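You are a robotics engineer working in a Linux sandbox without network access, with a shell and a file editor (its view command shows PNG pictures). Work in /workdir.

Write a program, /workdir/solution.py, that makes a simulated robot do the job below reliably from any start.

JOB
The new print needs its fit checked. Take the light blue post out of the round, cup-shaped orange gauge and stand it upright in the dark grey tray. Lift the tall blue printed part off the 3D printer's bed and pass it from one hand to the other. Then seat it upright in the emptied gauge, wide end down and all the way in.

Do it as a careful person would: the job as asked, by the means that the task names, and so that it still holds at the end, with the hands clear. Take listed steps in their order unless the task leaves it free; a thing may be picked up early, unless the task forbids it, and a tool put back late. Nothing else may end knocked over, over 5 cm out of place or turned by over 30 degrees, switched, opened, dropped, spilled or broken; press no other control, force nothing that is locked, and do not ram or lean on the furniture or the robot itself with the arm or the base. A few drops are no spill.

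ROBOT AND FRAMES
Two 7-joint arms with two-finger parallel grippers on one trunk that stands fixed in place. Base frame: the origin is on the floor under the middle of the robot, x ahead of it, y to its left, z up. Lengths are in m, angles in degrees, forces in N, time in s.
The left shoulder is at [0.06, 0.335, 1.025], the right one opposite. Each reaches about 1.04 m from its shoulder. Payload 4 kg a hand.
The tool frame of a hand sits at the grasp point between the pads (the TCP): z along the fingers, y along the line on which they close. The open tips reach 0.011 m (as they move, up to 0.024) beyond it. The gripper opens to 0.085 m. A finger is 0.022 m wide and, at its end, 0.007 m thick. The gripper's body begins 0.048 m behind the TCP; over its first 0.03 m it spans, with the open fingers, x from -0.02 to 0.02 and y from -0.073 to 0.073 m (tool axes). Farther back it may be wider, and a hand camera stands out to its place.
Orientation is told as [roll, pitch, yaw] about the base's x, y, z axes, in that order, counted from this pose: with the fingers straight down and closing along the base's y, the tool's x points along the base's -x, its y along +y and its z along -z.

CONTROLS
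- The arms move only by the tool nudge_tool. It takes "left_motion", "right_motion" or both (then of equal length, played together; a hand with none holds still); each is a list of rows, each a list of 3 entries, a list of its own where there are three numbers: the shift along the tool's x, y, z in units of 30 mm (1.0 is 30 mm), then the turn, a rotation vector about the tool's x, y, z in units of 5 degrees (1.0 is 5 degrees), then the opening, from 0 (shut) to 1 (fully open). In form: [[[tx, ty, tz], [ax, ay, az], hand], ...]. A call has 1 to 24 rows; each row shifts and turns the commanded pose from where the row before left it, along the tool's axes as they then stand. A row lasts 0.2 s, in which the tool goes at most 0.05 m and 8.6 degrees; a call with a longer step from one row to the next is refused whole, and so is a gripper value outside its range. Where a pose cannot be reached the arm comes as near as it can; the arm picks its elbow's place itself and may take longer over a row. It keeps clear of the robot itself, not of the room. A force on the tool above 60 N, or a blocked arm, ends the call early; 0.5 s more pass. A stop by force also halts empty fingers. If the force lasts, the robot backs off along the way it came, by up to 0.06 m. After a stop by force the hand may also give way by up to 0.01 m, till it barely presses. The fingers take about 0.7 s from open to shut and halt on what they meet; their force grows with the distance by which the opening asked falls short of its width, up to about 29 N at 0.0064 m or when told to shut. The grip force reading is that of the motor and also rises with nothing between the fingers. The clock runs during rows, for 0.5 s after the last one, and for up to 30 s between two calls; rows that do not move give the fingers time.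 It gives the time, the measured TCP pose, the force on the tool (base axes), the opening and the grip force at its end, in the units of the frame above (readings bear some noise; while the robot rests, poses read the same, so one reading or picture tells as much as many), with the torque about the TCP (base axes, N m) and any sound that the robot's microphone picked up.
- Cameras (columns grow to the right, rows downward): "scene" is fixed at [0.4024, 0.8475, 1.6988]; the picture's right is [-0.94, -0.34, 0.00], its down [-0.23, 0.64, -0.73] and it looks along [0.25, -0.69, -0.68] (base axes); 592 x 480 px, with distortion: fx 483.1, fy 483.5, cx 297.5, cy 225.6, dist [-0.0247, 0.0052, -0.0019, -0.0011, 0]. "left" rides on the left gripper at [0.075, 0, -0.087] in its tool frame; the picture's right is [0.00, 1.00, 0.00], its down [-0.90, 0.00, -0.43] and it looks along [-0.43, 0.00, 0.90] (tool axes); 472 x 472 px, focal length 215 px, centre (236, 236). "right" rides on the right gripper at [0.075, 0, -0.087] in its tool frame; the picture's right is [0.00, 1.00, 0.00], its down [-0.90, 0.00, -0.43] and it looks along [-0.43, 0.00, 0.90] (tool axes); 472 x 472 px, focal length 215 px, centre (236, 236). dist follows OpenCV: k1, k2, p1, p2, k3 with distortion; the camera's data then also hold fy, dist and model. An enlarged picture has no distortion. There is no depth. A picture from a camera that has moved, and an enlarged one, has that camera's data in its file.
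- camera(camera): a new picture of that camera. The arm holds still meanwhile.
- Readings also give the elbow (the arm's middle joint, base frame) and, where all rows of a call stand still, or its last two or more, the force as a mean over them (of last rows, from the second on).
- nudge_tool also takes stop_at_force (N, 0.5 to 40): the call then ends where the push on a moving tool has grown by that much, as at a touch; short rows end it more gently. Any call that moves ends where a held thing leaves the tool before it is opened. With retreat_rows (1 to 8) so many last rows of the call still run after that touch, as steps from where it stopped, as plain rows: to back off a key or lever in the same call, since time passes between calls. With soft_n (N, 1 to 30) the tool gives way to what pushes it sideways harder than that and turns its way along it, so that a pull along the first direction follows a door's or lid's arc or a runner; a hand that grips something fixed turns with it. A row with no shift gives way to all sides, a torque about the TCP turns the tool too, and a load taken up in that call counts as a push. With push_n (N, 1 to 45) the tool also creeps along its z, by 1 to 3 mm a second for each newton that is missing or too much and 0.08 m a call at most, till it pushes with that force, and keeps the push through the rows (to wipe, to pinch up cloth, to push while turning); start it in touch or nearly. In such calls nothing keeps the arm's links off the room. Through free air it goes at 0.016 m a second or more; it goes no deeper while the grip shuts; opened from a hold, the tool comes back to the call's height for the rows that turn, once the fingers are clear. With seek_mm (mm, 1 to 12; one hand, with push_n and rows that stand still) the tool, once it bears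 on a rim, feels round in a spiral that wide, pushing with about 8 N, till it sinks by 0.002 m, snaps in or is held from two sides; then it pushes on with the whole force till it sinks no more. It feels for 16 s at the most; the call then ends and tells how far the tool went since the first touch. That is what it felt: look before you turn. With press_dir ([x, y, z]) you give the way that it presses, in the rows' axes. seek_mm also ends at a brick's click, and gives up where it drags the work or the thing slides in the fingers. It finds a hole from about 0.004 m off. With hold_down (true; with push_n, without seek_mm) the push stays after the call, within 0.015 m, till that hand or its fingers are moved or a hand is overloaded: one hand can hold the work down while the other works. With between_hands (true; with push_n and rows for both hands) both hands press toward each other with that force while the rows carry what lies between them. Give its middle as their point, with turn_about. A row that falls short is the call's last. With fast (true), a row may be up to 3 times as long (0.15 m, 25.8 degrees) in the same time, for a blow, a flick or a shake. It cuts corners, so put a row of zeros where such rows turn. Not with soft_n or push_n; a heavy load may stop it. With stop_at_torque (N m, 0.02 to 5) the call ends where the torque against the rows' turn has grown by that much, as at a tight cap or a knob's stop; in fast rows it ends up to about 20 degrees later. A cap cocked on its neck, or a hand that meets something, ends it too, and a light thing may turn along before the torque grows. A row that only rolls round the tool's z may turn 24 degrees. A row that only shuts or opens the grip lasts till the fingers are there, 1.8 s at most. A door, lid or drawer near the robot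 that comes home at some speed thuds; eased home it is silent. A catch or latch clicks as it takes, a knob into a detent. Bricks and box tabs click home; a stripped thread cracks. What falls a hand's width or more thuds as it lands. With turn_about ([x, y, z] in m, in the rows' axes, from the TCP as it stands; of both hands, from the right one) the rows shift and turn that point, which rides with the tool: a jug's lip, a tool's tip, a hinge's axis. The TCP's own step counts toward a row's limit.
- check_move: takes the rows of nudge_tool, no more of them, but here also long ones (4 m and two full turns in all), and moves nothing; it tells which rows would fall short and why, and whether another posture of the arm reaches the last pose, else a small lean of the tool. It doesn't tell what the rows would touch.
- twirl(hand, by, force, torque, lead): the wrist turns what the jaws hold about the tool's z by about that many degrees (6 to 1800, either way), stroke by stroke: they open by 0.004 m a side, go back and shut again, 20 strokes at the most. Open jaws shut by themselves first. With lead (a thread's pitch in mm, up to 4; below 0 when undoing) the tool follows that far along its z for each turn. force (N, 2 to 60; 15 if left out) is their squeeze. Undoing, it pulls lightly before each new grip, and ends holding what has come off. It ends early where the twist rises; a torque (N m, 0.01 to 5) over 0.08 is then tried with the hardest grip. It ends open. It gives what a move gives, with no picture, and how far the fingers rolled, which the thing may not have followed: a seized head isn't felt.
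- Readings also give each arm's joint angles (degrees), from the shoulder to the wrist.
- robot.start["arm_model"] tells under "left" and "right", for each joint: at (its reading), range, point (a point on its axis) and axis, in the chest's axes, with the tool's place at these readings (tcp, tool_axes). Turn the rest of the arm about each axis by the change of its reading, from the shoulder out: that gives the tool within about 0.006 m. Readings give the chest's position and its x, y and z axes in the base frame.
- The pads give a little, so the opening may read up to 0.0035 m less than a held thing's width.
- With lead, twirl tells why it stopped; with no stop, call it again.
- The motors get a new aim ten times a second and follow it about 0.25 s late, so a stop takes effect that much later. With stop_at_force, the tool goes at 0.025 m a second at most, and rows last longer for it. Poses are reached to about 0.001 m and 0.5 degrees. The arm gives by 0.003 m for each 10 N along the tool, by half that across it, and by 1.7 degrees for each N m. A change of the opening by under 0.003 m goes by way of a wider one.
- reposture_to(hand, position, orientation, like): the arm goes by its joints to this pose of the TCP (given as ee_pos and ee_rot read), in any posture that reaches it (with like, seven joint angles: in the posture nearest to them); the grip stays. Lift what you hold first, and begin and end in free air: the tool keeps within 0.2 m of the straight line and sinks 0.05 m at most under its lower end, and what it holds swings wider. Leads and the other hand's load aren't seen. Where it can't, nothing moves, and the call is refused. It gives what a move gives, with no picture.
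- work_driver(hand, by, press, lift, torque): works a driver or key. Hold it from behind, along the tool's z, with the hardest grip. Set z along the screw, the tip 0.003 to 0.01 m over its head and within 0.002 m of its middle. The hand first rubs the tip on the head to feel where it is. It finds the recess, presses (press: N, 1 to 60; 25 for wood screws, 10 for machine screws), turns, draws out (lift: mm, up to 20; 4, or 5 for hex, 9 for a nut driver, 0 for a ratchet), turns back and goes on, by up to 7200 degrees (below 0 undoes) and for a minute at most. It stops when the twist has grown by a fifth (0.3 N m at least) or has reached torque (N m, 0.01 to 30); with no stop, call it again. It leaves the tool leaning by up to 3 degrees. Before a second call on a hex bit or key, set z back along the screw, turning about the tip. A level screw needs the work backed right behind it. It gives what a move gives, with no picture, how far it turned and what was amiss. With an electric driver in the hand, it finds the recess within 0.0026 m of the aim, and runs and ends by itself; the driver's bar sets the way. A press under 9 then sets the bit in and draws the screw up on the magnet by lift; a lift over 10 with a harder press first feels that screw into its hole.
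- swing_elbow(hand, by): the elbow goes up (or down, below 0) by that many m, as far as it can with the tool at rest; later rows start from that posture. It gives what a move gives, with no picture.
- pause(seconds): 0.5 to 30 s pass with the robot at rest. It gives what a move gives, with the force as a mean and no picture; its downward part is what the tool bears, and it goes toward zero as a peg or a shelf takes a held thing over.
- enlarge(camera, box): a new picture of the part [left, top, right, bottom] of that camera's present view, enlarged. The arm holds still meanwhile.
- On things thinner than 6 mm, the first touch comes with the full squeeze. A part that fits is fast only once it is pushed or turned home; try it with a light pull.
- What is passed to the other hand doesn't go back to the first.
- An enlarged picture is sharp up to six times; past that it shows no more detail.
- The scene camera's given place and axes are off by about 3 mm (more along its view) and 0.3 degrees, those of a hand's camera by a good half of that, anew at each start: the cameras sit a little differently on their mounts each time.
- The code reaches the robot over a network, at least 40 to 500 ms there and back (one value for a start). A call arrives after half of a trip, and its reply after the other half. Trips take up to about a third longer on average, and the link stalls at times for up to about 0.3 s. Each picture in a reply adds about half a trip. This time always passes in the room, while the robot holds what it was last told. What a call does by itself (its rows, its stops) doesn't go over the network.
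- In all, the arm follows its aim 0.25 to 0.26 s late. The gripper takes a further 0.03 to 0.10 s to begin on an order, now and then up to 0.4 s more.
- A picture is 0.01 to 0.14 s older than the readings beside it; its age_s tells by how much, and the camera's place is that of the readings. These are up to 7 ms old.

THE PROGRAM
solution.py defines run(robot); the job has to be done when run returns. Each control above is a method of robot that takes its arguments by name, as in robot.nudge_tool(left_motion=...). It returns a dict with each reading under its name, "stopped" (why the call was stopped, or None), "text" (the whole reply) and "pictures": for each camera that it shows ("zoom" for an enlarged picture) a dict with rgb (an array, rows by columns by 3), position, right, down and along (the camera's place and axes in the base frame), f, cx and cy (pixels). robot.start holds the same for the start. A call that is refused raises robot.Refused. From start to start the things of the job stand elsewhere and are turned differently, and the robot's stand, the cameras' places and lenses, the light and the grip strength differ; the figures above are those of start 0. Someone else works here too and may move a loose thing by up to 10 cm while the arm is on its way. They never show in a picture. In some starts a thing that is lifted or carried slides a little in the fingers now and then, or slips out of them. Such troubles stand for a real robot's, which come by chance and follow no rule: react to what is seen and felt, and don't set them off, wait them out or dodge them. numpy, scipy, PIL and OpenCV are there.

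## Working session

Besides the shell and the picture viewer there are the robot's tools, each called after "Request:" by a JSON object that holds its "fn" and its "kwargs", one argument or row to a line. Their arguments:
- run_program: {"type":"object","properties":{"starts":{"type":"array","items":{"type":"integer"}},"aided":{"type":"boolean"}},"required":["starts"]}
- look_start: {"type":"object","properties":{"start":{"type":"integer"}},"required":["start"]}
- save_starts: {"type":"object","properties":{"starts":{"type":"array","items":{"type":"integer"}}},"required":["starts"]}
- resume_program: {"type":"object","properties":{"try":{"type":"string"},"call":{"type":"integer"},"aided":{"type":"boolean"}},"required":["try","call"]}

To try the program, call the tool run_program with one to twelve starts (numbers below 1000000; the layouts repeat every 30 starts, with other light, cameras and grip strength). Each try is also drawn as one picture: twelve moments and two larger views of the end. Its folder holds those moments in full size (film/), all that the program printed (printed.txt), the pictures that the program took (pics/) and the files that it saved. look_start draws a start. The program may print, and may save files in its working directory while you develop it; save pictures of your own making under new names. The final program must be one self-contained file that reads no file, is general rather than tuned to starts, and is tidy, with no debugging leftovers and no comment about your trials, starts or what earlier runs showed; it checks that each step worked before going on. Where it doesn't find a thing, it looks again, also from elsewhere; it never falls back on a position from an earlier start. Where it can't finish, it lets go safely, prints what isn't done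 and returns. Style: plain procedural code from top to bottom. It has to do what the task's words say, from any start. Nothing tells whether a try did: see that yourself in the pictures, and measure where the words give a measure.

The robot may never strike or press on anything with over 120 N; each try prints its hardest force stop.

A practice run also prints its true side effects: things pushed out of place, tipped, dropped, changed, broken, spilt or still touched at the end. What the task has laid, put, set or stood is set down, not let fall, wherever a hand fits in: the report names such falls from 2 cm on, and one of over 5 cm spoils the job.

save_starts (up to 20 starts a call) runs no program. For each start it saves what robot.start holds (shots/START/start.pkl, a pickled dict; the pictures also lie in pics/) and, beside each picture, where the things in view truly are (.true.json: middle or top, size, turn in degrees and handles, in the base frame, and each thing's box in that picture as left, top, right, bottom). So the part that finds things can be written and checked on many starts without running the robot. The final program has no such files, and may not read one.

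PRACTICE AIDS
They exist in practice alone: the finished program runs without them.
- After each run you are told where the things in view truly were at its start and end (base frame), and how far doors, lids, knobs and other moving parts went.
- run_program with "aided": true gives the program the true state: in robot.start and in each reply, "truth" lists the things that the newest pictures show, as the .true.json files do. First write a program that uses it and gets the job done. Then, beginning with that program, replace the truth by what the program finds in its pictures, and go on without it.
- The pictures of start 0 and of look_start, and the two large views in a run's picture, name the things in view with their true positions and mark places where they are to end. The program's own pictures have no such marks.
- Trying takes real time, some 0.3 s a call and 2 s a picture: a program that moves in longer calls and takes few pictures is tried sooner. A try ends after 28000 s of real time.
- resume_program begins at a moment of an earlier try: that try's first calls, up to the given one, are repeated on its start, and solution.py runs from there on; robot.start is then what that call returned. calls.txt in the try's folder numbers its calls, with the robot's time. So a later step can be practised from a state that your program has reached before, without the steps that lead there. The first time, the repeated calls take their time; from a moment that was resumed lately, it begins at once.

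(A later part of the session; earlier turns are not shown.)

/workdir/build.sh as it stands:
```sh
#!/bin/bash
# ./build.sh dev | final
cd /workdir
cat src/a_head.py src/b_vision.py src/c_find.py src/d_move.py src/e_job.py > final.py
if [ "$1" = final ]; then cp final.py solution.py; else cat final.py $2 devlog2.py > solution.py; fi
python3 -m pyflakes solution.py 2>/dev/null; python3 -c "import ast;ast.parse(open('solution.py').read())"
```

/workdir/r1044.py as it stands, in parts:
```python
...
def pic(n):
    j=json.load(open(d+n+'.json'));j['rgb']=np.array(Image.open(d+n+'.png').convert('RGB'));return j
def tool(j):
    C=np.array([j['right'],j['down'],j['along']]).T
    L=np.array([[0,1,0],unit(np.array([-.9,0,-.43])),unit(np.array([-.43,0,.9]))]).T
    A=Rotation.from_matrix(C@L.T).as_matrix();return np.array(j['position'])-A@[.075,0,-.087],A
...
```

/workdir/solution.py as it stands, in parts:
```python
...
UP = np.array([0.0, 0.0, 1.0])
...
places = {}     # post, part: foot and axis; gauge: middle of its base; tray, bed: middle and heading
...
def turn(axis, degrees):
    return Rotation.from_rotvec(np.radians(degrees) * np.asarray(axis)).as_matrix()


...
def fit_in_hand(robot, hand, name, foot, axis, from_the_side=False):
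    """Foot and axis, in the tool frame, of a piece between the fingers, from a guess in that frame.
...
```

```bash
cd /workdir && ./build.sh final && md5sum solution.py final_v4.py && python3 trace.py runs/041_start1044 55 140 | grep -E "~|SAID" | cut -c1-150; cat >> r1044.py <<'E'
print('sensitivity on picture 150')
rng=np.random.default_rng(0);j=pic('150_right');P=tool(j);measured=lambda h:P
for label,err in (('post unknown',None),('post within 6 mm',.006),('post within 15 mm',.015),('post within 30 mm',.03)):
    out=[]
    for _ in range(60):
        places.pop('post',None)
        if err: places['post']=np.array([.883,.348,.904])+rng.uniform(-err,err,3)*[1,1,0],UP
        a=turn([0,1,0],rng.normal(0,1))@axis;f=-(.066+rng.normal(0,.001))*a+rng.normal(0,.001)*np.cross(a,[0,1,0])
        s=fit_in_hand({'right':j},'right','part',f,a);out.append(np.nan if s is None else 1000*(s[0]-f)@a)
    out=np.array(out);print(label,'bad',np.sum(~(abs(out)<5)),np.sort(out[~(abs(out)<5)]).round())
E
python3 r1044.py | tail -5
```

```text
023fa89807e2ac33b7b8954ad3d92b17  solution.py
023fa89807e2ac33b7b8954ad3d92b17  final_v4.py
       gauge~[1,2] post~[0,-1,0]/0v0
       part~[0,0,-1]/0v0
       part~[4,-3,-1]/0v0
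       part~[3,-2,-1]/0v0
       left:h=101~[4,-2,-1]/0v0
       gauge~[-3,8] post~[-4,9,0]/0v0
       left:h=102~[4,-2,-1]/0v0
       left:h=100~[3,-2,1]/0v0
       left:h=99~[3,-3,1]/0v0
       left:h=100~[3,-3,0]/0v0
       left:h=101~[3,-3,1]/0v0
       left:h=101~[3,-4,0]/0v0
       left:h=101~[3,-3,-1]/0v0
       left:h=101~[3,-3,-1]/0v0
       left:h=102~[2,-3,-2]/0v0
       left:h=101~[2,-4,-1]/0v0
       left:h=101~[2,-4,0]/0v0
       part~[0,-1,1]/0v0 left:h=100~[0,-1,1]/0v0
       part~[0,-1,1]/0v0 left:h=100~[0,-1,1]/0v0
       right:h=66~[0,-1,0]/0v0
       gauge~[0,0]
       right:h=67~[0,-1,-1]/0v0
       right:h=67~[-1,-2,0]/0v0
       gauge~[0,0]
       right:h=67~[0,-2,0]/0v0
       part~[-1,-1,0]/0v0
sensitivity on picture 150
post unknown bad 1 [13.]
post within 6 mm bad 0 []
post within 15 mm bad 7 [13. 14. 15. 15. 15. 15. 16.]
post within 30 mm bad 14 [13. 14. 15. 15. 15. 15. 15. 15. 15. 15. 16. 16. 16. 16.]
```

```bash
cd /workdir && md5sum solution.py final_v4.py final.py 2>/dev/null; ls; cat build.sh; wc -l src/*.py; cat r1044.py
```

```text
023fa89807e2ac33b7b8954ad3d92b17  solution.py
023fa89807e2ac33b7b8954ad3d92b17  final_v4.py
023fa89807e2ac33b7b8954ad3d92b17  final.py
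aided1.py
aided2.py
bedm.py
build.sh
colstat.py
cov.py
cov_new.py
cov_part.pkl
cov_post.pkl
cov_right.pkl
dbg_1029.png
dbg_1044.png
dbg_bench.png
devlog.py
devlog2.py
dp.py
dv.py
edit.py
events.py
final.py
final_v2.py
final_v3.py
final_v4.py
insd.py
kin.py
lib0.py
mkresume.py
mktray.py
mont.py
moved.py
ov.py
pics
prof.py
r1044.py
replay.py
runs
shots
slides.py
solution.py
src
src_bak1
src_v2
start0
summ.py
summ_all.txt
t1.py
t10.py
t2.py
t3.py
t4.py
t5.py
t6.py
t7.py
t8.py
t9.py
tab.py
te.py
tmp.py
topmap.py
trace.py
ts.py
tt.py
v
x_erect.py
x_ins.py
x_lay.py
x_lay2.py
x_moved.py
x_slip.py
x_take.py
#!/bin/bash
# ./build.sh dev | final
cd /workdir
cat src/a_head.py src/b_vision.py src/c_find.py src/d_move.py src/e_job.py > final.py
if [ "$1" = final ]; then cp final.py solution.py; else cat final.py $2 devlog2.py > solution.py; fi
python3 -m pyflakes solution.py 2>/dev/null; python3 -c "import ast;ast.parse(open('solution.py').read())"
  108 src/a_head.py
  113 src/b_vision.py
  191 src/c_find.py
  298 src/d_move.py
  461 src/e_job.py
 1171 total
import sys,json,os
from PIL import Image
exec(open(os.environ.get('SRC','final.py')).read())
d='runs/040_start1044/pics/'
def pic(n):
    j=json.load(open(d+n+'.json'));j['rgb']=np.array(Image.open(d+n+'.png').convert('RGB'));return j
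def tool(j):
    C=np.array([j['right'],j['down'],j['along']]).T
    L=np.array([[0,1,0],unit(np.array([-.9,0,-.43])),unit(np.array([-.43,0,.9]))]).T
    A=Rotation.from_matrix(C@L.T).as_matrix();return np.array(j['position'])-A@[.075,0,-.087],A
def look(robot,*cams):
    out=[]
    for c in cams:
        v=view_of(robot[c])
        v['blue blobs']=[b for b in (clear_of_fingers(v,c,b) for b in v['blue blobs']) if len(b)>15];out.append(v)
    return out
grip.update(right=0.0,left=1.0)
axis=np.array([np.cos(np.radians(12)),0,-np.sin(np.radians(12))]);foot=-.066*axis
for n in ('124','128','130','134','150','168','176','191'):
    j=pic(n+'_right');P=tool(j);measured=lambda h:P;row=[]
    for post in (None,(0,0),(.006,0),(-.006,0),(0,.006),(0,-.006)):
        places.pop('post',None)
        if post: places['post']=np.array([.883+post[0],.348+post[1],.904]),UP
        s=fit_in_hand({'right':j},'right','part',foot,axis)
        row.append(None if s is None else round(1000*(s[0]-foot)@axis,1))
    print(n,'foot z',round((P[0]+P[1]@foot)[2],4),'slide mm',[float(x) if x is not None else x for x in row])
print('sensitivity on picture 150')
rng=np.random.default_rng(0);j=pic('150_right');P=tool(j);measured=lambda h:P
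for label,err in (('post unknown',None),('post within 6 mm',.006),('post within 15 mm',.015),('post within 30 mm',.03)):
    out=[]
    for _ in range(60):
        places.pop('post',None)
        if err: places['post']=np.array([.883,.348,.904])+rng.uniform(-err,err,3)*[1,1,0],UP
        a=turn([0,1,0],rng.normal(0,1))@axis;f=-(.066+rng.normal(0,.001))*a+rng.normal(0,.001)*np.cross(a,[0,1,0])
        s=fit_in_hand({'right':j},'right','part',f,a);out.append(np.nan if s is None else 1000*(s[0]-f)@a)
    out=np.array(out);print(label,'bad',np.sum(~(abs(out)<5)),np.sort(out[~(abs(out)<5)]).round())
```

```bash
cd /workdir && cat src/e_job.py
```

```text
# ---------------------------------------------------------------- handling a piece

def held_place(hand, pose=None):
    position, axes = pose or measured(hand)
    return position + axes @ held[hand][1], axes @ held[hand][2]


def firmly_held(hand):
    return -held[hand][1] @ held[hand][2] < PIECE_HEIGHT - 0.008


def pose_for(hand, foot, heading):
    """The hand's pose that has its piece upright on this spot, with the fingers along a heading."""
    axes = aimed[hand][1]
    axes = tipping(axes @ held[hand][2]).T @ axes
    axes = turn(UP, heading - bearing(axes[:, 2])) @ axes
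    return foot - axes @ held[hand][1], axes


def fit_in_hand(robot, hand, name, foot, axis, from_the_side=False):
    """Foot and axis, in the tool frame, of a piece between the fingers, from a guess in that frame.
    The hand's own camera sees only the end beyond the fingers; a tilt takes the other hand's view as well."""
    position, axes = measured(hand)
    height, deeper = -foot @ axis, np.cross(axis, [0, 1, 0])
    views = [without(view, OTHER[name]) for view in look(robot, *([hand, OTHER[hand]] if from_the_side else [hand]))]

    def place(numbers):
        turned = turn([0, 1, 0], numbers[3]) @ axis
        gripped = foot + height * axis + numbers[0] * deeper + [0, numbers[1], 0]
        return position + axes @ (gripped - (height + numbers[2]) * turned), axes @ turned

    spread = [0.002, 0.002, 0.02, 2 if from_the_side else 0.001]
    fits = [fit(views, PIECE, "blue", place, [0, 0, slid, 0], spread) for slid in (0, 0.025)]
    best = max(fits, key=lambda place: agreements(views, PIECE, "blue", *place).sum())
    if agreements(views, PIECE, "blue", *best).max() < 0.15:
        return None
    return axes.T @ (best[0] - position), axes.T @ best[1]


def check_hold(robot, hand, from_the_side=False):
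    """See how far the piece has slid in the fingers and, from the side, how it has turned in them."""
    name, foot, axis = held[hand]
    seen = fit_in_hand(robot, hand, name, foot, axis, from_the_side)
    if seen is None:
        foot = -PIECE_HEIGHT * axis
    elif from_the_side:
        foot, axis = seen[0] * [1, 0, 1], seen[1] if np.linalg.norm(seen[1] - axis) > 0.02 else axis
    else:
        foot = foot + (seen[0] - foot) @ axis * axis
    held[hand] = name, foot, axis
    if not firmly_held(hand):
        raise Trouble(f"the {name} has slid to the tips of the {hand} fingers")


def grasp_pose(foot, axis, height, heading, dip):
    return foot + height * axis, tipping(axis) @ aim(heading, dip)


def close_on(robot, hand, name, pose):
    """From a pose drawn back from it, go on to this grasp of a piece, and shut the fingers."""
    move(robot, hand, [pose], 0.07)
    foot, axis = places[name]
    position, axes = measured(hand)
    foot, axis = axes.T @ (foot - position), axes.T @ axis
    seen = fit_in_hand(robot, hand, name, foot, axis)
    if seen is None or np.linalg.norm(seen[0] - foot) > 0.012:
        raise Trouble(f"the {name} is not in the middle of the {hand} fingers")
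    set_fingers(robot, hand, 0.0)
    if not holds(hand):
        raise Trouble(f"the {hand} fingers did not get the {name}")
    held[hand] = name, foot * [1, 0, 1], unit(axis * [1, 0, 1])


def pick_up(robot, hand, name, height, heading, dip):
    """Grip a standing piece this far above its foot, from as near to this heading and dip as there is room for."""
    set_fingers(robot, hand, 1.0)
    for _ in range(6):
        foot, axis = places[name]
        options = []
        for aside, steeper in product(range(-60, 61, 10), (0, -10, 10, -20, 20)):
            pose = grasp_pose(foot, axis, height, heading + aside, max(dip + steeper, 6))
            lifted = pose[0] + 0.03 * UP, pose[1]
            options.append((abs(aside) + 3 * abs(steeper), [drawn_back(pose, 0.12), pose, lifted]))
        chosen = go_to_best(robot, hand, options, [name])
        if chosen is None:
            raise Trouble(f"the {hand} hand has no way to the {name}")
        way = chosen[1]
        axes = way[1][1]
        for distance, allowed in ((0.06, 0.02), (0, 0.01)):
            foot, axis = places[name]
            seen = find_piece(look(robot, hand), name, foot, 0.05)
            if seen is None or np.linalg.norm(seen[0] - foot) > allowed or seen[1] @ axis < 0.98:
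                break
            places[name] = seen
            pose = seen[0] + height * seen[1], axes
            if distance == 0:
                return close_on(robot, hand, name, pose)
            move(robot, hand, [drawn_back(pose, distance)], 0.1)
        move(robot, hand, way[:1], 0.1)
        if lean(locate_piece(robot, name, 0.2)[1]) > 45:
            break
    raise Trouble(f"the {name} is not where it was seen")


def shift(robot, hand, foot, heading):
    """Take the held piece's foot along a straight line, in short legs with a check of the hold after each."""
    aimed[hand] = measured(hand)
    start, start_heading = held_place(hand)[0], bearing(aimed[hand][1][:, 2])
    turned = wrapped(heading - start_heading)
    legs = int(np.linalg.norm(foot - start) / 0.045) + 1
    stations = [(start + (foot - start) * i / legs, start_heading + turned * i / legs) for i in range(legs + 1)]
    for station in stations[1:]:
        for _ in range(3):
            move(robot, hand, [pose_for(hand, *station)], 0.07)
            check_hold(robot, hand)
            if np.linalg.norm(held_place(hand)[0] - station[0]) < 0.005:
                break


def carry(robot, hand, spot, heading):
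    """Lift the held piece as far as the things on its way need, and carry it to over a spot."""
    aimed[hand] = measured(hand)
    start, start_heading = held_place(hand)[0], bearing(aimed[hand][1][:, 2])
    spheres = obstacles(hand)
    for height in CARRY_HEIGHTS[:2] if over_bed(start) else CARRY_HEIGHTS:
        for aside in (0, -15, 15, -30, 30):
            way = [pose_for(hand, at_height(start, height), start_heading),
                   pose_for(hand, at_height(spot, height), heading + aside)]
            if in_reach(hand, way[1:]) and keeps_clear(hand, way, spheres, 0.012) and can_follow(robot, hand, way):
                if abs(start[2] - height) > 0.005:
                    shift(robot, hand, at_height(start, height), start_heading)
                return shift(robot, hand, at_height(spot, height), heading + aside)
    raise Trouble(f"the {hand} hand has no clear way for the {held[hand][0]}")


def touch_down(robot, hand):
    """Lower the held piece slowly until it bears on something."""
    position, axes = aimed[hand] = measured(hand)
    return move(robot, hand, [(position - (held_place(hand)[0][2] - BENCH + 0.012) * UP, axes)], 0.02, stop_at_force=3)


def let_go(robot, hand, opening=1.0):
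    """Open the fingers and draw the hand back from what was between them."""
    if hand in held:
        places[held[hand][0]] = held_place(hand)
        del held[hand]
    if grip[hand] < 1:
        if readings[hand + "_opening"] < 0.02:
            # Shut fingers may be resting on top of what slipped out of them.
            ceiling = UNDER_PRINT_HEAD if over_bed(aimed[hand][0]) else np.inf
            move(robot, hand, [raised(aimed[hand], min(aimed[hand][0][2] + 0.03, ceiling))], 0.025, stop_at_force=8)
        set_fingers(robot, hand, opening)
        move(robot, hand, [drawn_back(aimed[hand], 0.10)], 0.1)


def is_free(spot, room):
    """Whether a spot in front of the printer has this much bare bench around it."""
    gauge, (bed, front), (tray, tray_heading) = places["gauge"], places["bed"], places["tray"]
    return room < min(apart(spot, gauge) - 0.04, beyond_tray(spot - tray, tray_heading),
                      (spot - bed) @ toward(front) - 0.115, (spot - bed) @ toward(front - 90) + BENCH_BESIDE_BED)


def free_spots():
    """Spots of the bench between printer and gauge, with room for a piece to stand."""
    gauge, (bed, front) = places["gauge"], places["bed"]
    spots = [at_height(gauge + (bed - gauge) * share + aside * toward(front - 90), BENCH)
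             for share in np.linspace(0, 0.6, 13) for aside in np.linspace(-0.02, 0.16, 10)]
    return [spot for spot in spots if is_free(spot, 0.055)]


def carry_aside(robot, hand):
    """Carry a piece that is firmly held to over the nearest free spot."""
    if hand in held and firmly_held(hand) and lean(held_place(hand)[1]) < 45:
        foot = held_place(hand)[0]
        spot = min(free_spots(), key=lambda spot: apart(spot, foot), default=foot)
        carry(robot, hand, spot, bearing(aimed[hand][1][:, 2]))


def set_down(robot, hand):
    if hand in held and readings[hand + "_contact_force"][2] < 2.5:
        touch_down(robot, hand)


def lowest(foot, axis):
    """The height of a piece's lowest point."""
    return min((foot + height * axis)[2] - radius * np.hypot(*axis[:2]) for radius, height in PIECE[0] + PIECE[1])


def lying_grasp(foot, axis, height, roll, dip, flip):
    """A grasp of a lying piece from above, drawn back as far as the finger tips need to clear its floor."""
    position, axes = grasp_pose(foot, axis, height, bearing(axis) + roll, dip)
    axes = axes @ turn(UP, flip)
    in_tray = beyond_tray(position - places["tray"][0], places["tray"][1]) < 0
    floor = BED if lowest(foot, axis) > BED - 0.02 else BENCH + TRAY_FLOOR * in_tray
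    tips = np.array([[x, side * y, z] for x in (-0.011, 0.011) for side in (-1, 1)
                     for y, z in ((0.031, 0.021), (0.023, 0.023))])
    back = (floor + 0.002 - (position + tips @ axes.T)[:, 2].min()) / max(-axes[2, 2], 0.1)
    return drawn_back((position, axes), max(back, 0)), back


def lying_grasps(foot, axis):
    """Options for gripping a lying piece. Those that dip toward its foot are the best for standing it up;
    those that get it only with the very tips are the last resort."""
    options = []
    for grasp in product((0.072, 0.088, 0.105, 0.124), range(-60, 61, 10), range(-45, 46, 10), (0, 180)):
        height, roll, dip, flip = grasp
        pose, back = lying_grasp(foot, axis, *grasp)
        if back < 0.020 and (dip > 20 or (flip == 0 and height > (0.08 if dip > -30 else 0.1))):
            cost = abs(roll) + abs(dip - 20) + 500 * abs(height - 0.09) + flip / 6 + 100 * (back > 0.015)
            options.append((cost, [drawn_back(pose, 0.09), pose], grasp))
    return options


def upright_poses(hand):
    """Options (cost, pose) that have a piece, gripped lying, upright over a free spot.
    A hand that would then point upward stays level, which leaves the piece a lean that it rights itself from."""
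    start = aimed[hand]
    spots = sorted(free_spots(), key=lambda spot: apart(spot, start[0]))[:48:8]
    for spot, aside in product(spots, range(-75, 76, 15)):
        heading = bearing(spot - SHOULDER[hand]) + aside
        position, axes = pose_for(hand, at_height(spot, CARRY_HEIGHTS[0]), heading)
        upward = max(87 - lean(axes[:, 2]), 0)
        if upward < 26:
            pose = position, turn(toward(heading + 90), upward) @ axes
            yield turn_between(start, pose) + 500 * apart(spot, start[0]), pose


def handier_poses(hand):
    """Options (cost, pose) that have it lying over a free spot: near the shoulder, its top not pointing away."""
    position, axes = aimed[hand]
    for spot, turned in product(free_spots()[::3], range(-120, 121, 15)):
        pose = at_height(spot, position[2]), turn(UP, turned) @ axes
        foot, axis = held_place(hand, pose)
        if all(is_free(foot + height * axis, 0.03) for height in (0, PIECE_HEIGHT)):
            away = spot - SHOULDER[hand]
            yield 500 * np.linalg.norm(away) - abs(wrapped(bearing(axis) - bearing(away))), pose


def swing_to_best(robot, hand, options):
    """Swing the held piece to the cheapest of these poses that it can be set down from. Returns whether one can."""
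    start, spheres = aimed[hand], obstacles(hand)
    ways = [(cost + 500 * height, [raised(between(start, end, 0.4), height), raised(end, height), end])
            for (cost, end), height in product(options, (BENCH + 0.14, BENCH + 0.19))]
    for _, way in sorted(ways, key=lambda option: option[0]):
        landing = way[-1][0] - (lowest(*held_place(hand, way[-1])) - BENCH) * UP, way[-1][1]
        leaving = [landing, drawn_back(landing, 0.10)]
        if (in_reach(hand, [start] + way + leaving) and keeps_clear(hand, leaving, spheres, 0.008, with_load=False)
                and keeps_clear(hand, [start] + way, spheres, 0.004) and can_follow(robot, hand, way + leaving)):
            move(robot, hand, way, 0.07)
            elbow = readings[hand + "_elbow"][2]
            if elbow < TRAVEL_HEIGHT + 0.03:
                readings.update(robot.swing_elbow(hand=hand, by=TRAVEL_HEIGHT + 0.07 - elbow))
            return True
    return False


def stand_up(robot, hand, name, tried):
    """Pick up a piece that has fallen over, by a grasp unlike those tried, and stand it on a free spot."""
    locate_gauge(robot)
    locate_tray(robot)
    set_fingers(robot, hand, 0.56)
    for _ in range(4):
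        foot, axis = places[name]
        options = [option for option in lying_grasps(foot, axis) if option[2][2:] not in tried]
        chosen = go_to_best(robot, hand, options, [name], 0)
        if chosen is None:
            go_to_rest(robot, hand)
            change_posture(robot, hand, (np.array(REST[hand][0]), aim(REST[hand][1], 80)), OVERHEAD_POSTURE)
            chosen = go_to_best(robot, hand, options, [name], 0)
        if chosen is None:
            raise Trouble(f"the {hand} hand cannot reach the fallen {name}")
        seen, seen_axis = locate_piece(robot, name, 0.15)
        if lean(seen_axis) < 45:
            return let_go(robot, hand)
        if np.linalg.norm(seen + 0.09 * seen_axis - foot - 0.09 * axis) < 0.005 and seen_axis @ axis > 0.98:
            break
    tried.append(chosen[2][2:])
    pose, _ = lying_grasp(*places[name], *chosen[2])
    move(robot, hand, [drawn_back(pose, 0.06)], 0.1)
    close_on(robot, hand, name, pose)
    move(robot, hand, [drawn_back(pose, 0.06)], 0.07)
    if swing_to_best(robot, hand, upright_poses(hand)) or swing_to_best(robot, hand, handier_poses(hand)):
        touch_down(robot, hand)
    else:
        move(robot, hand, [pose], 0.02, stop_at_force=3)
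    let_go(robot, hand, 0.56)
    go_to_rest(robot, hand)


def take(robot, hand, name, height, heading, dip):
    """Find a piece, stand it up if it has fallen over, and grip it."""
    tried = []
    for _ in range(4):
        if lean(locate_piece(robot, name, 0.3)[1]) < 45:
            return pick_up(robot, hand, name, height, heading, dip)
        stand_up(robot, hand, name, tried)
    raise Trouble(f"the {name} has fallen over and could not be stood up")


# ---------------------------------------------------------------- the job

def post_is_in_tray(robot):
    foot, axis = locate_piece(robot, "post", 0.2)
    tray, heading = locate_tray(robot)
    return lean(axis) < 5 and foot[2] < BENCH + 0.014 and beyond_tray(foot - tray, heading) < -0.025


def part_is_seated(robot):
    foot, axis = locate_piece(robot, "part", 0.2)
    gauge = locate_gauge(robot)
    return lean(axis) < 4 and foot[2] < BENCH + GAUGE_FLOOR + 0.006 and apart(foot, gauge) < 0.025


def post_into_tray(robot):
    locate_tray(robot)
    take(robot, "left", "post", 0.072, bearing(places["post"][0] - SHOULDER["left"]) - 30, 35)
    tray, _ = locate_tray(robot)
    for _ in range(4):
        carry(robot, "left", tray, bearing(tray - SHOULDER["left"]) - 20)
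        tray, _ = locate_tray(robot)
        if apart(tray, held_place("left")[0]) < 0.012 and touch_down(robot, "left"):
            check_hold(robot, "left")
            if held_place("left")[0][2] < BENCH + TRAY_FLOOR + 0.009:
                let_go(robot, "left")
                break
    if "left" in held or not post_is_in_tray(robot):
        raise Trouble("the post does not stand in the tray")


def plan_pass():
    """A spot between printer and gauge where both hands have room: the foot, and the two hands' headings."""
    gauge, (bed, front) = places["gauge"], places["bed"]
    options = []
    for height, distance, around in product((CARRY_HEIGHTS[0], BENCH + 0.075, BENCH + 0.11), (0.10, 0.13, 0.16),
                                            (0, -15, 20, 40, 60)):
        foot = at_height(gauge + distance * toward(bearing(bed - gauge) + around), height)
        for aside, spread in product(range(-30, 31, 10), (110, 100, 120)):
            cost = 300 * (height - BENCH) + 100 * distance + abs(around) / 10 + abs(aside) / 8 + abs(spread - 110) / 5
            options.append((cost, foot, front + 170 + aside, spread))
    spheres = obstacles("left", "right")
    for _, foot, heading, spread in sorted(options, key=lambda option: option[0]):
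        giving, taking = pose_for("left", foot, heading), grasp_pose(foot, UP, 0.066, heading + spread, 12)
        ways = {"left": [giving, drawn_back(giving, 0.10)], "right": [drawn_back(taking, 0.11), taking]}
        if all(in_reach(hand, way) and keeps_clear(hand, way, spheres, 0.012) for hand, way in ways.items()):
            return foot, heading, heading + spread
    raise Trouble("there is no room to pass the part")


def pass_part(robot):
    glance(robot)
    take(robot, "left", "part", 0.100, places["bed"][1] + 195, 10)
    glance(robot)
    foot, giving, taking = plan_pass()
    bed, front = places["bed"]
    start = held_place("left")[0]
    if over_bed(start):
        carry(robot, "left", start + (0.175 - (start - bed) @ toward(front)) * toward(front), front + 180)
    carry(robot, "left", foot, giving)
    shift(robot, "left", foot, giving)
    pose = grasp_pose(foot, UP, 0.066, taking, 12)
    if go_to_best(robot, "right", [(0, [drawn_back(pose, 0.11)])]) is None:
        raise Trouble("the right hand has no way to the part")
    for distance in (0.055, 0):
        check_hold(robot, "left", from_the_side=True)
        if held_place("left")[0][2] < foot[2] - 0.005:
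            shift(robot, "left", foot, giving)
        seen, axis = places["part"] = held_place("left")
        pose = grasp_pose(seen, axis, 0.066, taking, 12)
        if distance:
            move(robot, "right", [drawn_back(pose, distance)], 0.1)
    close_on(robot, "right", "part", pose)
    del held["left"]
    set_fingers(robot, "left", 1.0)


def insert(robot, side):
    """Dip one edge of the foot into the gauge, slide it against the wall, straighten the part and push it home."""
    foot, heading = held_place("right")[0], bearing(aimed["right"][1][:, 2])
    upright, along = pose_for("right", foot, heading)[1], toward(heading + 90 * side)
    rim = places["gauge"] + GAUGE_HEIGHT * UP

    def pose(ahead, above, tilt):
        axes = turn(np.cross(UP, along), tilt) @ upright
        return rim + ahead * along + above * UP - axes @ held["right"][1], axes

    above = 0.012
    for ahead in (-0.010, -0.005, -0.001, 0.002, 0.0055):
        move(robot, "right", [pose(ahead, above, 10)], 0.02)
        move(robot, "right", [pose(ahead, -0.008, 10)], 0.01, stop_at_force=2)
        above = held_place("right")[0][2] - rim[2]
    move(robot, "right", [pose(0.007, above - 0.004, 0)], 0.007, stop_at_force=6)
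    touched = move(robot, "right", [pose(0.007, -0.034, 0)], 0.02, stop_at_force=6)
    check_hold(robot, "right")
    return touched and held_place("right")[0][2] < BENCH + GAUGE_FLOOR + 0.006


def seat_part(robot):
    if "right" in held:
        move(robot, "left", [drawn_back(aimed["left"], 0.10)], 0.1)
    else:
        take(robot, "right", "part", 0.070, bearing(places["part"][0] - SHOULDER["right"]), 15)
    for side in (1, -1):
        for _ in range(4):
            watch(robot, "left", places["gauge"] + 0.06 * UP, bearing(places["gauge"] - SHOULDER["left"]) - 30, 0.17)
            gauge = locate_gauge(robot)
            carry(robot, "right", gauge, bearing(gauge - SHOULDER["right"]))
            if apart(locate_gauge(robot), held_place("right")[0]) < 0.015:
                break
        check_hold(robot, "right", from_the_side=True)
        if insert(robot, side):
            let_go(robot, "right")
            break
    if "right" in held or not part_is_seated(robot):
        raise Trouble("the part is not seated in the gauge")


def clear_hands(robot):
    """Set down whatever is still held, and take both hands to where they wait."""
    for hand in ("right", "left"):
        for step in (carry_aside, set_down, let_go, go_to_rest):
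            try:
                step(robot, hand)
            except (Trouble, robot.Refused) as trouble:
                print("While clearing the hands:", trouble)


def check_the_end(robot):
    """With the hands out of the way, see that both pieces are still where they belong, and mend it if not."""
    clear_hands(robot)
    if not post_is_in_tray(robot):
        post_into_tray(robot)
    if not part_is_seated(robot):
        seat_part(robot)


def run(robot):
    readings.update(robot.start)
    for hand in SHOULDER:
        aimed[hand], grip[hand] = measured(hand), 1.0
    to_do = [(survey, "find the things"),
             (post_into_tray, "stand the post in the tray"),
             (pass_part, "pass the part from hand to hand"),
             (seat_part, "seat the part in the gauge"),
             (check_the_end, "make sure that both pieces are in place")]
    clear_hands(robot)
    failures = 0
    while to_do and failures < 8:
        step, words = to_do[0]
        try:
            step(robot)
            to_do, failures = to_do[1:], 0
        except (Trouble, robot.Refused) as trouble:
            print(f"Trying to {words}: {trouble}")
            failures += 1
            clear_hands(robot)
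    clear_hands(robot)
    if to_do:
        print("Not done: " + "; ".join(words for _, words in to_do))
    else:
        print("The post stands in the tray and the part is seated in the gauge.")
```

```bash
cd /workdir && cat src/a_head.py src/b_vision.py src/c_find.py
```

```text
"""Fit check of a new print.

The left hand stands the post in the tray, lifts the part off the printer's bed and passes it to the right hand,
which seats it in the gauge. Things are found by fitting their outlines to the pictures. A step that does not
work ends with the hands cleared, and is tried again from a fresh look.
"""
from itertools import product

import cv2
import numpy as np
from scipy.optimize import least_squares
from scipy.spatial import cKDTree
from scipy.spatial.distance import cdist
from scipy.spatial.transform import Rotation

UP = np.array([0.0, 0.0, 1.0])

# The round things are given as convex sections of (radius, height) rings.
# The post and the printed part have the same shape; either is called a piece.
FOOT_RADIUS, SHAFT_RADIUS, PIECE_HEIGHT = 0.0315, 0.016, 0.138
PIECE = [[(FOOT_RADIUS, 0.0), (FOOT_RADIUS, 0.010), (SHAFT_RADIUS, 0.052)],
         [(SHAFT_RADIUS, 0.052), (SHAFT_RADIUS, 0.134), (0.012, PIECE_HEIGHT)]]
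SUNK_PIECE = [[(0.0285, 0.022), (SHAFT_RADIUS, 0.052)], PIECE[1]]   # what shows of a piece that sits in the gauge
LYING_SLOPE, PROPPED_SLOPE = -0.125, 0.6
GAUGE_RADIUS, GAUGE_HEIGHT, GAUGE_FLOOR = 0.042, 0.030, 0.006
GAUGE = [[(GAUGE_RADIUS, 0.0), (GAUGE_RADIUS, 0.027), (0.037, GAUGE_HEIGHT)]]
TRAY_HALF, TRAY_HEIGHT, TRAY_FLOOR = np.array([0.100, 0.065]), 0.028, 0.004

# Heights of the bench top and the printer's bed, and the highest that a grasp point may go under the print head.
BENCH, BED, UNDER_PRINT_HEAD = 0.900, 0.989, 1.147
# Half the bed's width, and how far to the side of its middle the bench is safe to put things on.
BED_HALF, BENCH_BESIDE_BED = 0.089, 0.175
# Heights at which a held foot and an empty hand travel.
CARRY_HEIGHTS, TRAVEL_HEIGHT = (BENCH + 0.048, BED + 0.030, BENCH + 0.170), BENCH + 0.190

SHOULDER = {"left": np.array([0.06, 0.335, 1.025]), "right": np.array([0.06, -0.335, 1.025])}
WRIST_BEHIND_TOOL, WRIST_REACH = 0.31, (0.26, 0.728)
# Where a hand waits (position, heading, dip), and a posture there that is far from the joints' ends.
REST = {"left": ([0.47, 0.27, 1.17], -25, 30), "right": ([0.45, -0.10, 1.17], 45, 25)}
REST_POSTURE = [0, -15, 0, 125, 105, -35, -90]
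# A posture with the wrist turned over, which allows those grasps from above that the first one does not.
OVERHEAD_POSTURE = [0, 5, 0, 75, 0, 95, 0]
# A hand as spheres (x, y, z, radius) in the tool frame: its fingers, and its body with the wrist and the camera.
FINGERS_OPEN = np.array([[0, side * y, z, radius] for side in (-1, 1)
                         for y, z, radius in ((0.046, 0.0, 0.013), (0.050, -0.028, 0.017), (0.051, -0.060, 0.022))])
FINGERS_SHUT = np.array([[0, side * y, z, radius] for side in (-1, 1)
                         for y, z, radius in ((0.004, 0.015, 0.013), (0.018, -0.020, 0.017), (0.040, -0.060, 0.022))])
HAND_BODY = np.array([[0, 0, -z, 0.043 + 0.03 * z] for z in (0.10, 0.14, 0.18, 0.22, 0.26, 0.30, 0.34)]
                     + [[0.075, 0, -0.105, 0.032], [0.05, 0, -0.16, 0.035]])
OTHER = {"left": "right", "right": "left", "post": "part", "part": "post"}

readings = {}   # the robot's newest readings
aimed = {}      # hand: its commanded position and axes
grip = {}       # hand: its commanded opening
held = {}       # hand: name, foot and axis of its piece, in the tool frame
places = {}     # post, part: foot and axis; gauge: middle of its base; tray, bed: middle and heading


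class Trouble(Exception):
    """A step did not work, and things have to be looked at afresh."""


def unit(vector):
    return vector / np.linalg.norm(vector)


def level(vector):
    return np.array([vector[0], vector[1], 0.0])


def at_height(point, height):
    return level(point) + height * UP


def apart(one, another):
    return np.linalg.norm(level(one - another))


def bearing(vector):
    return np.degrees(np.arctan2(vector[1], vector[0]))


def wrapped(degrees):
    return (degrees + 180) % 360 - 180


def toward(heading):
    return np.array([np.cos(np.radians(heading)), np.sin(np.radians(heading)), 0.0])


def turn(axis, degrees):
    return Rotation.from_rotvec(np.radians(degrees) * np.asarray(axis)).as_matrix()


def lean(axis):
    return np.degrees(np.arccos(np.clip(axis[2], -1, 1)))


def tipping(axis):
    """The shortest turn that takes the vertical to this axis."""
    return turn(toward(bearing(axis) + 90), lean(axis))


def aim(heading, dip):
    """Tool axes with the fingers pointing along a heading, dipped below the level, the camera on top."""
    return turn(UP, heading) @ turn([0, 1, 0], dip) @ np.array([[0, 0, 1], [0, -1, 0], [1, 0, 0]])


# ---------------------------------------------------------------- seeing

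def view_of(picture):
    """A picture without distortion, with its camera, its colour masks and their edge pixels."""
    rgb, f, cx, cy = picture["rgb"], picture["f"], picture["cx"], picture["cy"]
    if "dist" in picture:
        lens = np.array([[f, 0, cx], [0, picture["fy"], cy], [0, 0, 1.0]])
        plain = np.array([[f, 0, cx], [0, f, cy], [0, 0, 1.0]])
        rgb = cv2.undistort(rgb, lens, np.array(picture["dist"], float), None, plain)
    rgb = cv2.GaussianBlur(rgb, (0, 0), 0.6)
    hue, saturation, value = np.moveaxis(cv2.cvtColor(rgb, cv2.COLOR_RGB2HSV).astype(int), 2, 0)
    blueness = rgb[..., 2].astype(int) - rgb[..., 0]
    core = (hue >= 86) & (hue <= 106) & (saturation > 100) & (blueness > 14)
    fringe = cv2.dilate(core.astype(np.uint8), np.ones((3, 3), np.uint8)) > 0
    view = {"position": np.array(picture["position"], float), "f": f, "centre": np.array([cx, cy]) - 0.5,
            "axes": np.array([picture["right"], picture["down"], picture["along"]], float),
            "saturation": saturation, "value": value,
            "blue": fringe & (blueness > 10),
            "orange": (hue >= 5) & (hue <= 17) & (saturation > 125) & (value > 35)}
    for colour in ("blue", "orange"):
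        mask = cv2.morphologyEx(view[colour].astype(np.uint8), cv2.MORPH_CLOSE, np.ones((3, 3), np.uint8))
        blobs = cv2.findContours(mask, cv2.RETR_EXTERNAL, cv2.CHAIN_APPROX_NONE)[0]
        blobs = [blob for blob in blobs if cv2.contourArea(blob) > 40]
        view[colour] = cv2.drawContours(np.zeros_like(mask), blobs, -1, 1, cv2.FILLED)
        view[colour + " blobs"] = [blob[:, 0].astype(float) for blob in blobs]
    return view


def project(view, points):
    local = (np.asarray(points) - view["position"]) @ view["axes"].T
    return view["centre"] + view["f"] * local[..., :2] / np.maximum(local[..., 2:], 0.01)


def on_plane(view, pixels, height):
    """Where the rays of these pixels meet a level plane."""
    slopes = (np.asarray(pixels, float) - view["centre"]) / view["f"]
    rays = np.concatenate([slopes, np.ones_like(slopes[..., :1])], -1) @ view["axes"]
    return view["position"] + rays * (height - view["position"][2]) / np.minimum(rays[..., 2:], -0.02)


def pixels_per_metre(view, point):
    return view["f"] / max((point - view["position"]) @ view["axes"][2], 0.03)


def silhouette(view, shape, foot, axis):
    """The convex polygons that a solid covers in a view."""
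    across = unit(np.cross(axis, [0.6, 0.8, 0.0] if abs(axis[2]) > 0.7 else UP))
    angles = np.linspace(0, 2 * np.pi, 32, endpoint=False)[:, None]
    ring = np.cos(angles) * across + np.sin(angles) * np.cross(axis, across)
    polygons = []
    for section in shape:
        pixels = project(view, np.vstack([foot + height * axis + radius * ring for radius, height in section]))
        polygons.append(pixels[cv2.convexHull(pixels.astype(np.float32), returnPoints=False)[:, 0]])
    return polygons


def outside_by(polygons, pixels):
    """Signed distance of pixels from the union of convex polygons."""
    distances = []
    for corners in polygons:
        sides = np.roll(corners, -1, 0) - corners
        normals = np.c_[sides[:, 1], -sides[:, 0]] / np.maximum(np.hypot(*sides.T), 1e-9)[:, None]
        distances.append((pixels @ normals.T - (corners * normals).sum(1)).max(1))
    return np.min(distances, 0)


def edges_near(view, colour, polygons, margin):
    """Edge pixels of that colour close to a silhouette, leaving out the picture's border."""
    edges = np.vstack(view[colour + " blobs"] + [np.zeros((0, 2))])
    edges = edges[(edges > 1).all(1) & (edges < np.array(view[colour].shape[::-1]) - 2).all(1)]
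    return edges[outside_by(polygons, edges) < margin]


def fit(views, shape, colour, place, guess, spread):
    """Fit a solid's outline to the colour's edges. place(numbers) gives its foot and axis;
    spread tells how far each number is expected to be from its guess."""
    guess, spread = np.array(guess, float), np.array(spread, float)
    numbers = guess
    for margin, softness in ((0.030, 0.005), (0.008, 0.001)):
        foot, axis = place(numbers)
        evidence = []
        for view in views:
            scale = pixels_per_metre(view, foot + shape[-1][-1][1] / 2 * axis)
            edges = edges_near(view, colour, silhouette(view, shape, foot, axis), margin * scale)
            if len(edges) > 15:
                evidence.append((view, edges[::1 + len(edges) // 250], max(softness * scale, 0.8), min(1, scale / 900)))

        def misfit(steps):
            errors = [steps]
            for view, edges, soft, weight in evidence:
                off = (outside_by(silhouette(view, shape, *place(guess + steps * spread)), edges) + 0.5) / soft
                # An edge inside the outline may be that of something in front, so it counts for less.
                errors.append(weight * np.where(off > 0, 1.0, -0.7) * np.sqrt(np.log1p(off ** 2)))
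            return np.concatenate(errors)

        steps = least_squares(misfit, (numbers - guess) / spread, method="lm", max_nfev=120, xtol=1e-3, ftol=1e-4).x
        numbers = guess + steps * spread
    return place(numbers)


def agreement(view, shape, colour, foot, axis):
    """From 0 to 1: how much of a solid's outline the view shows as an edge of its colour."""
    polygons = silhouette(view, shape, foot, axis)
    outline = np.vstack([np.linspace(a, b, int(np.clip(np.hypot(*(b - a)), 1, 500)), endpoint=False)
                         for corners in polygons for a, b in zip(corners, np.roll(corners, -1, 0))])
    outline = outline[outside_by(polygons, outline) > -0.3]
    tolerance = max(1.8, 0.0018 * pixels_per_metre(view, foot + shape[-1][-1][1] / 2 * axis))
    edges = edges_near(view, colour, polygons, tolerance)
    if len(edges) < 25:
        return 0.0
    return float(np.mean(cKDTree(edges).query(outline)[0] < tolerance))


def agreements(views, shape, colour, foot, axis):
    return np.array([agreement(view, shape, colour, foot, axis) for view in views])


def blobs_near(views, colour, height, near, within):
    """The outlines of that colour, of about a piece's size, as points on a level plane."""
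    for view in views:
        for blob in view[colour + " blobs"]:
            middle = on_plane(view, blob.mean(0), height)
            size = np.hypot(*np.ptp(blob, axis=0)) / pixels_per_metre(view, middle)
            if 0.04 < size < 0.25 and apart(middle, near) < within:
                yield middle, on_plane(view, blob, height)


def upright_fits(views, shape, colour, floor, near, within):
    """Possible places (foot, axis) of a thing that stands on a floor."""
    seeds = [near]
    for middle, _ in blobs_near(views, colour, floor + 0.45 * shape[-1][-1][1], near, within):
        if all(apart(middle, seed) > 0.012 for seed in seeds):
            seeds.append(middle)
    fits = [fit(views, shape, colour, lambda numbers: (numbers, UP), at_height(seed, floor), [0.02, 0.02, 0.0005])
            for seed in seeds]
    return [(foot, axis) for foot, axis in fits if abs(foot[2] - floor) < 0.008 and apart(foot, near) < within]


def lying_fits(views, floor, slope, near, within):
    """Possible places (foot, axis) of a piece whose foot lies on a floor and whose shaft rises at this slope."""
    height = floor + (FOOT_RADIUS + 0.06 * slope) / np.hypot(1, slope)

    def place(numbers):
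        axis = unit(toward(numbers[2]) + slope * UP)
        return at_height(numbers, height) - 0.06 * axis, axis

    fits = []
    for middle, outline in blobs_near(views, "blue", height, near, within):
        heading = bearing(np.linalg.eigh(np.cov(outline.T))[1][:, -1])
        fits += [fit(views, PIECE, "blue", place, [*middle[:2], heading + flip], [0.02, 0.02, 20]) for flip in (0, 180)]
    return fits


def free_fit(views, foot, axis):
    """The place of a piece that may lean any way, from a first guess."""
    def place(numbers):
        leaning = tipping(axis) @ unit(np.array([numbers[3], numbers[4], 1.0]))
        return numbers[:3] - 0.06 * leaning, leaning

    return fit(views, PIECE, "blue", place, [*(foot + 0.06 * axis), 0, 0], [0.01, 0.01, 0.01, 0.2, 0.2])


def without(view, name):
    """The view without the blue edges of a piece whose place is known."""
    if name not in places:
        return view
    foot, axis = places[name]
    polygons, margin = silhouette(view, PIECE, foot, axis), 0.010 * pixels_per_metre(view, foot)
    blobs = [blob[outside_by(polygons, blob) > margin] for blob in view["blue blobs"]]
    return {**view, "blue blobs": [blob for blob in blobs if len(blob) > 25]}


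def over_bed(point):
    middle, front = places["bed"]
    return max(abs((point - middle) @ toward(front + side)) for side in (0, 90)) < BED_HALF + 0.015


def find_piece(views, name, near, within):
    """Foot and axis of the post or the part, be it standing, leaning or lying; None if it is not seen."""
    views = [without(view, OTHER[name]) for view in views]

    def shown(place):
        sunk = apart(place[0], places["gauge"]) < 0.025 and place[0][2] < BENCH + 0.012
        return agreements(views, SUNK_PIECE if sunk else PIECE, "blue", *place)

    def merit(place):
        return np.sum(shown(place) ** 2)

    def supported(place):
        lowest = min(place[0][2] - FOOT_RADIUS * np.hypot(*place[1][:2]), place[0][2] + PIECE_HEIGHT * place[1][2])
        on_bench = -0.012 < lowest - BENCH < 0.04 and (lean(place[1]) > 45 or not over_bed(place[0]))
        return on_bench or (abs(lowest - BED) < 0.012 and over_bed(place[0] + 0.05 * place[1]))

    def convincing(place):
        close = np.array([pixels_per_metre(view, place[0] + 0.07 * place[1]) > 750 for view in views])
        return (shown(place) > 0.3) @ (1 + close) >= 2

    fits = []
    if apart(places["gauge"], near) < within:
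        fits += upright_fits(views, SUNK_PIECE, "blue", BENCH + GAUGE_FLOOR, places["gauge"], 0.025)
    for floor in (BENCH + TRAY_FLOOR, BED):
        fits += filter(supported, upright_fits(views, PIECE, "blue", floor, near, within))
    standing = max(fits, key=merit, default=None)
    unmoved = max((place for place in fits if apart(place[0], near) < 0.03), key=merit, default=None)
    for floor, slope in ((BENCH, LYING_SLOPE), (BENCH, PROPPED_SLOPE), (BED, LYING_SLOPE)):
        fits += filter(supported, lying_fits(views, floor, slope, near, within))
    fits = [free_fit(views, *place) for place in sorted(fits, key=merit)[-4:]]
    best = max(filter(supported, fits), key=merit, default=standing)
    if standing is not None and (merit(standing) > 0.8 * merit(best)
                                 or (lean(best[1]) < 8 and abs(best[0][2] - standing[0][2]) < 0.010)):
        best = standing
    if best is None or not convincing(best):
        # One distant view cannot tell a standing piece from one that lies farther off; it only confirms a place.
        best = unmoved
    return best if best is not None and shown(best).max() > 0.5 else None


def find_gauge(views, near, within):
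    """The middle of the gauge's base; None if it is not seen."""
    feet = [foot for foot, _ in upright_fits(views, GAUGE, "orange", BENCH, near, within)]
    best = max(feet, key=lambda foot: np.sum(agreements(views, GAUGE, "orange", foot, UP) ** 2), default=None)
    seen = best is not None and agreements(views, GAUGE, "orange", best, UP).max() > 0.55
    return at_height(best, BENCH) if seen else None


def level_grid(half_size, cell):
    steps = np.arange(-round(half_size / cell), round(half_size / cell) + 1) * cell
    return np.stack(np.meshgrid(steps, steps, [0.0], indexing="ij"), -1)[:, :, 0]


def pixels_of(view, points):
    """Row and column of each point in the view, and whether it lies in the picture, clear of the robot."""
    pixels = np.rint(project(view, points)).astype(int)
    rows, columns = view["value"].shape
    seen = ((pixels >= 0) & (pixels < [columns, rows])).all(-1) & ((points - view["position"]) @ view["axes"][2] > 0.02)
    pixels = np.clip(pixels[..., 1], 0, rows - 1), np.clip(pixels[..., 0], 0, columns - 1)
    return pixels, seen & (view["robot"][pixels] == 0)


def beyond_tray(offsets, heading):
    """How far points lie outside the tray's rim, given their offsets from its middle."""
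    return (np.abs(np.stack([offsets @ toward(heading), offsets @ toward(heading + 90)], -1)) - TRAY_HALF).max(-1)


def grey_and_pale(views, points):
    """Which of these points some view shows as smooth dark grey, and which as bare bench, which overrules that."""
    grey, pale = np.zeros((2, *points.shape[:2]), bool)
    for view in views:
        pixels, seen = pixels_of(view, points)
        if seen.sum() > 1500:
            bench = max(np.percentile(view["value"][pixels][seen], 80), 1)
            brightness = view["value"][pixels] / bench
            roughness = np.abs(view["value"] - cv2.blur(view["value"].astype(np.float32), (5, 5)))[pixels] / bench
            plain = seen & (view["saturation"][pixels] < 95)
            grey |= plain & (brightness > 0.2) & (brightness < 0.68) & (roughness < 0.06)
            pale |= plain & (brightness > 0.72)
    return grey & ~pale, pale


def find_tray(views, near, within):
    """The middle and heading of a dark grey rectangle with bare bench on all its sides; None if it is not seen."""
    points = at_height(near, BENCH + TRAY_HEIGHT / 2) + level_grid(within + 0.16, 0.005)
    offsets = level_grid(0.16, 0.005)
    grey, pale = grey_and_pale(views, points)

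    def mean(image, where):
        kernel = where / np.float32(where.sum())
        return np.maximum(cv2.filter2D(image.astype(np.float32), -1, kernel, borderType=cv2.BORDER_CONSTANT), 0)

    def scores(heading):
        beyond = beyond_tray(offsets, heading)
        sides = [(beyond > 0.005) & (beyond < 0.03) & (offsets @ toward(heading + 90 * side) > TRAY_HALF[side % 2])
                 for side in range(4)]
        around = np.prod([mean(pale - 0.6 * grey, side) for side in sides], 0) ** 0.25
        return mean(grey - 2.0 * pale, beyond < 0) * around

    by_heading = {heading: scores(heading) for heading in range(0, 180, 5)}
    heading = max(by_heading, key=lambda heading: by_heading[heading].max())
    best = by_heading[heading]
    if "tray" in places:
        # An arm may hide much of the tray, so it counts as unmoved until bare bench shows where it was last seen.
        bare = pale[beyond_tray(points - places["tray"][0], places["tray"][1]) < 0].mean()
        if bare < (0.08 if best.max() > 0.6 else 0.2):
            return places["tray"]
    middle = points[np.unravel_index(best.argmax(), best.shape)]
    return (at_height(middle, BENCH), heading) if best.max() > 0.35 else None


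def find_bed(views):
    """The middle of the printer's orange bed and the heading of its open side; None if it is not seen."""
    squares = []
    for view in views:
        for blob in view["orange blobs"]:
            outline = on_plane(view, blob, BED)[:, :2].astype(np.float32)
            middle, sides, heading = cv2.minAreaRect(outline)
            filled = cv2.contourArea(cv2.convexHull(outline)) / max(sides[0] * sides[1], 1e-6)
            misfit = np.abs(np.array(sides) / (2 * BED_HALF) - 1).max() + max(0.0, 0.9 - filled)
            squares.append((misfit, np.array([*middle, BED]), heading))
    misfit, middle, heading = min(squares, key=lambda square: square[0], default=(1, None, None))
    if misfit > 0.2:
        return None
    front = bearing(places["gauge"] - middle)
    return middle, front + (heading - front + 45) % 90 - 45
```

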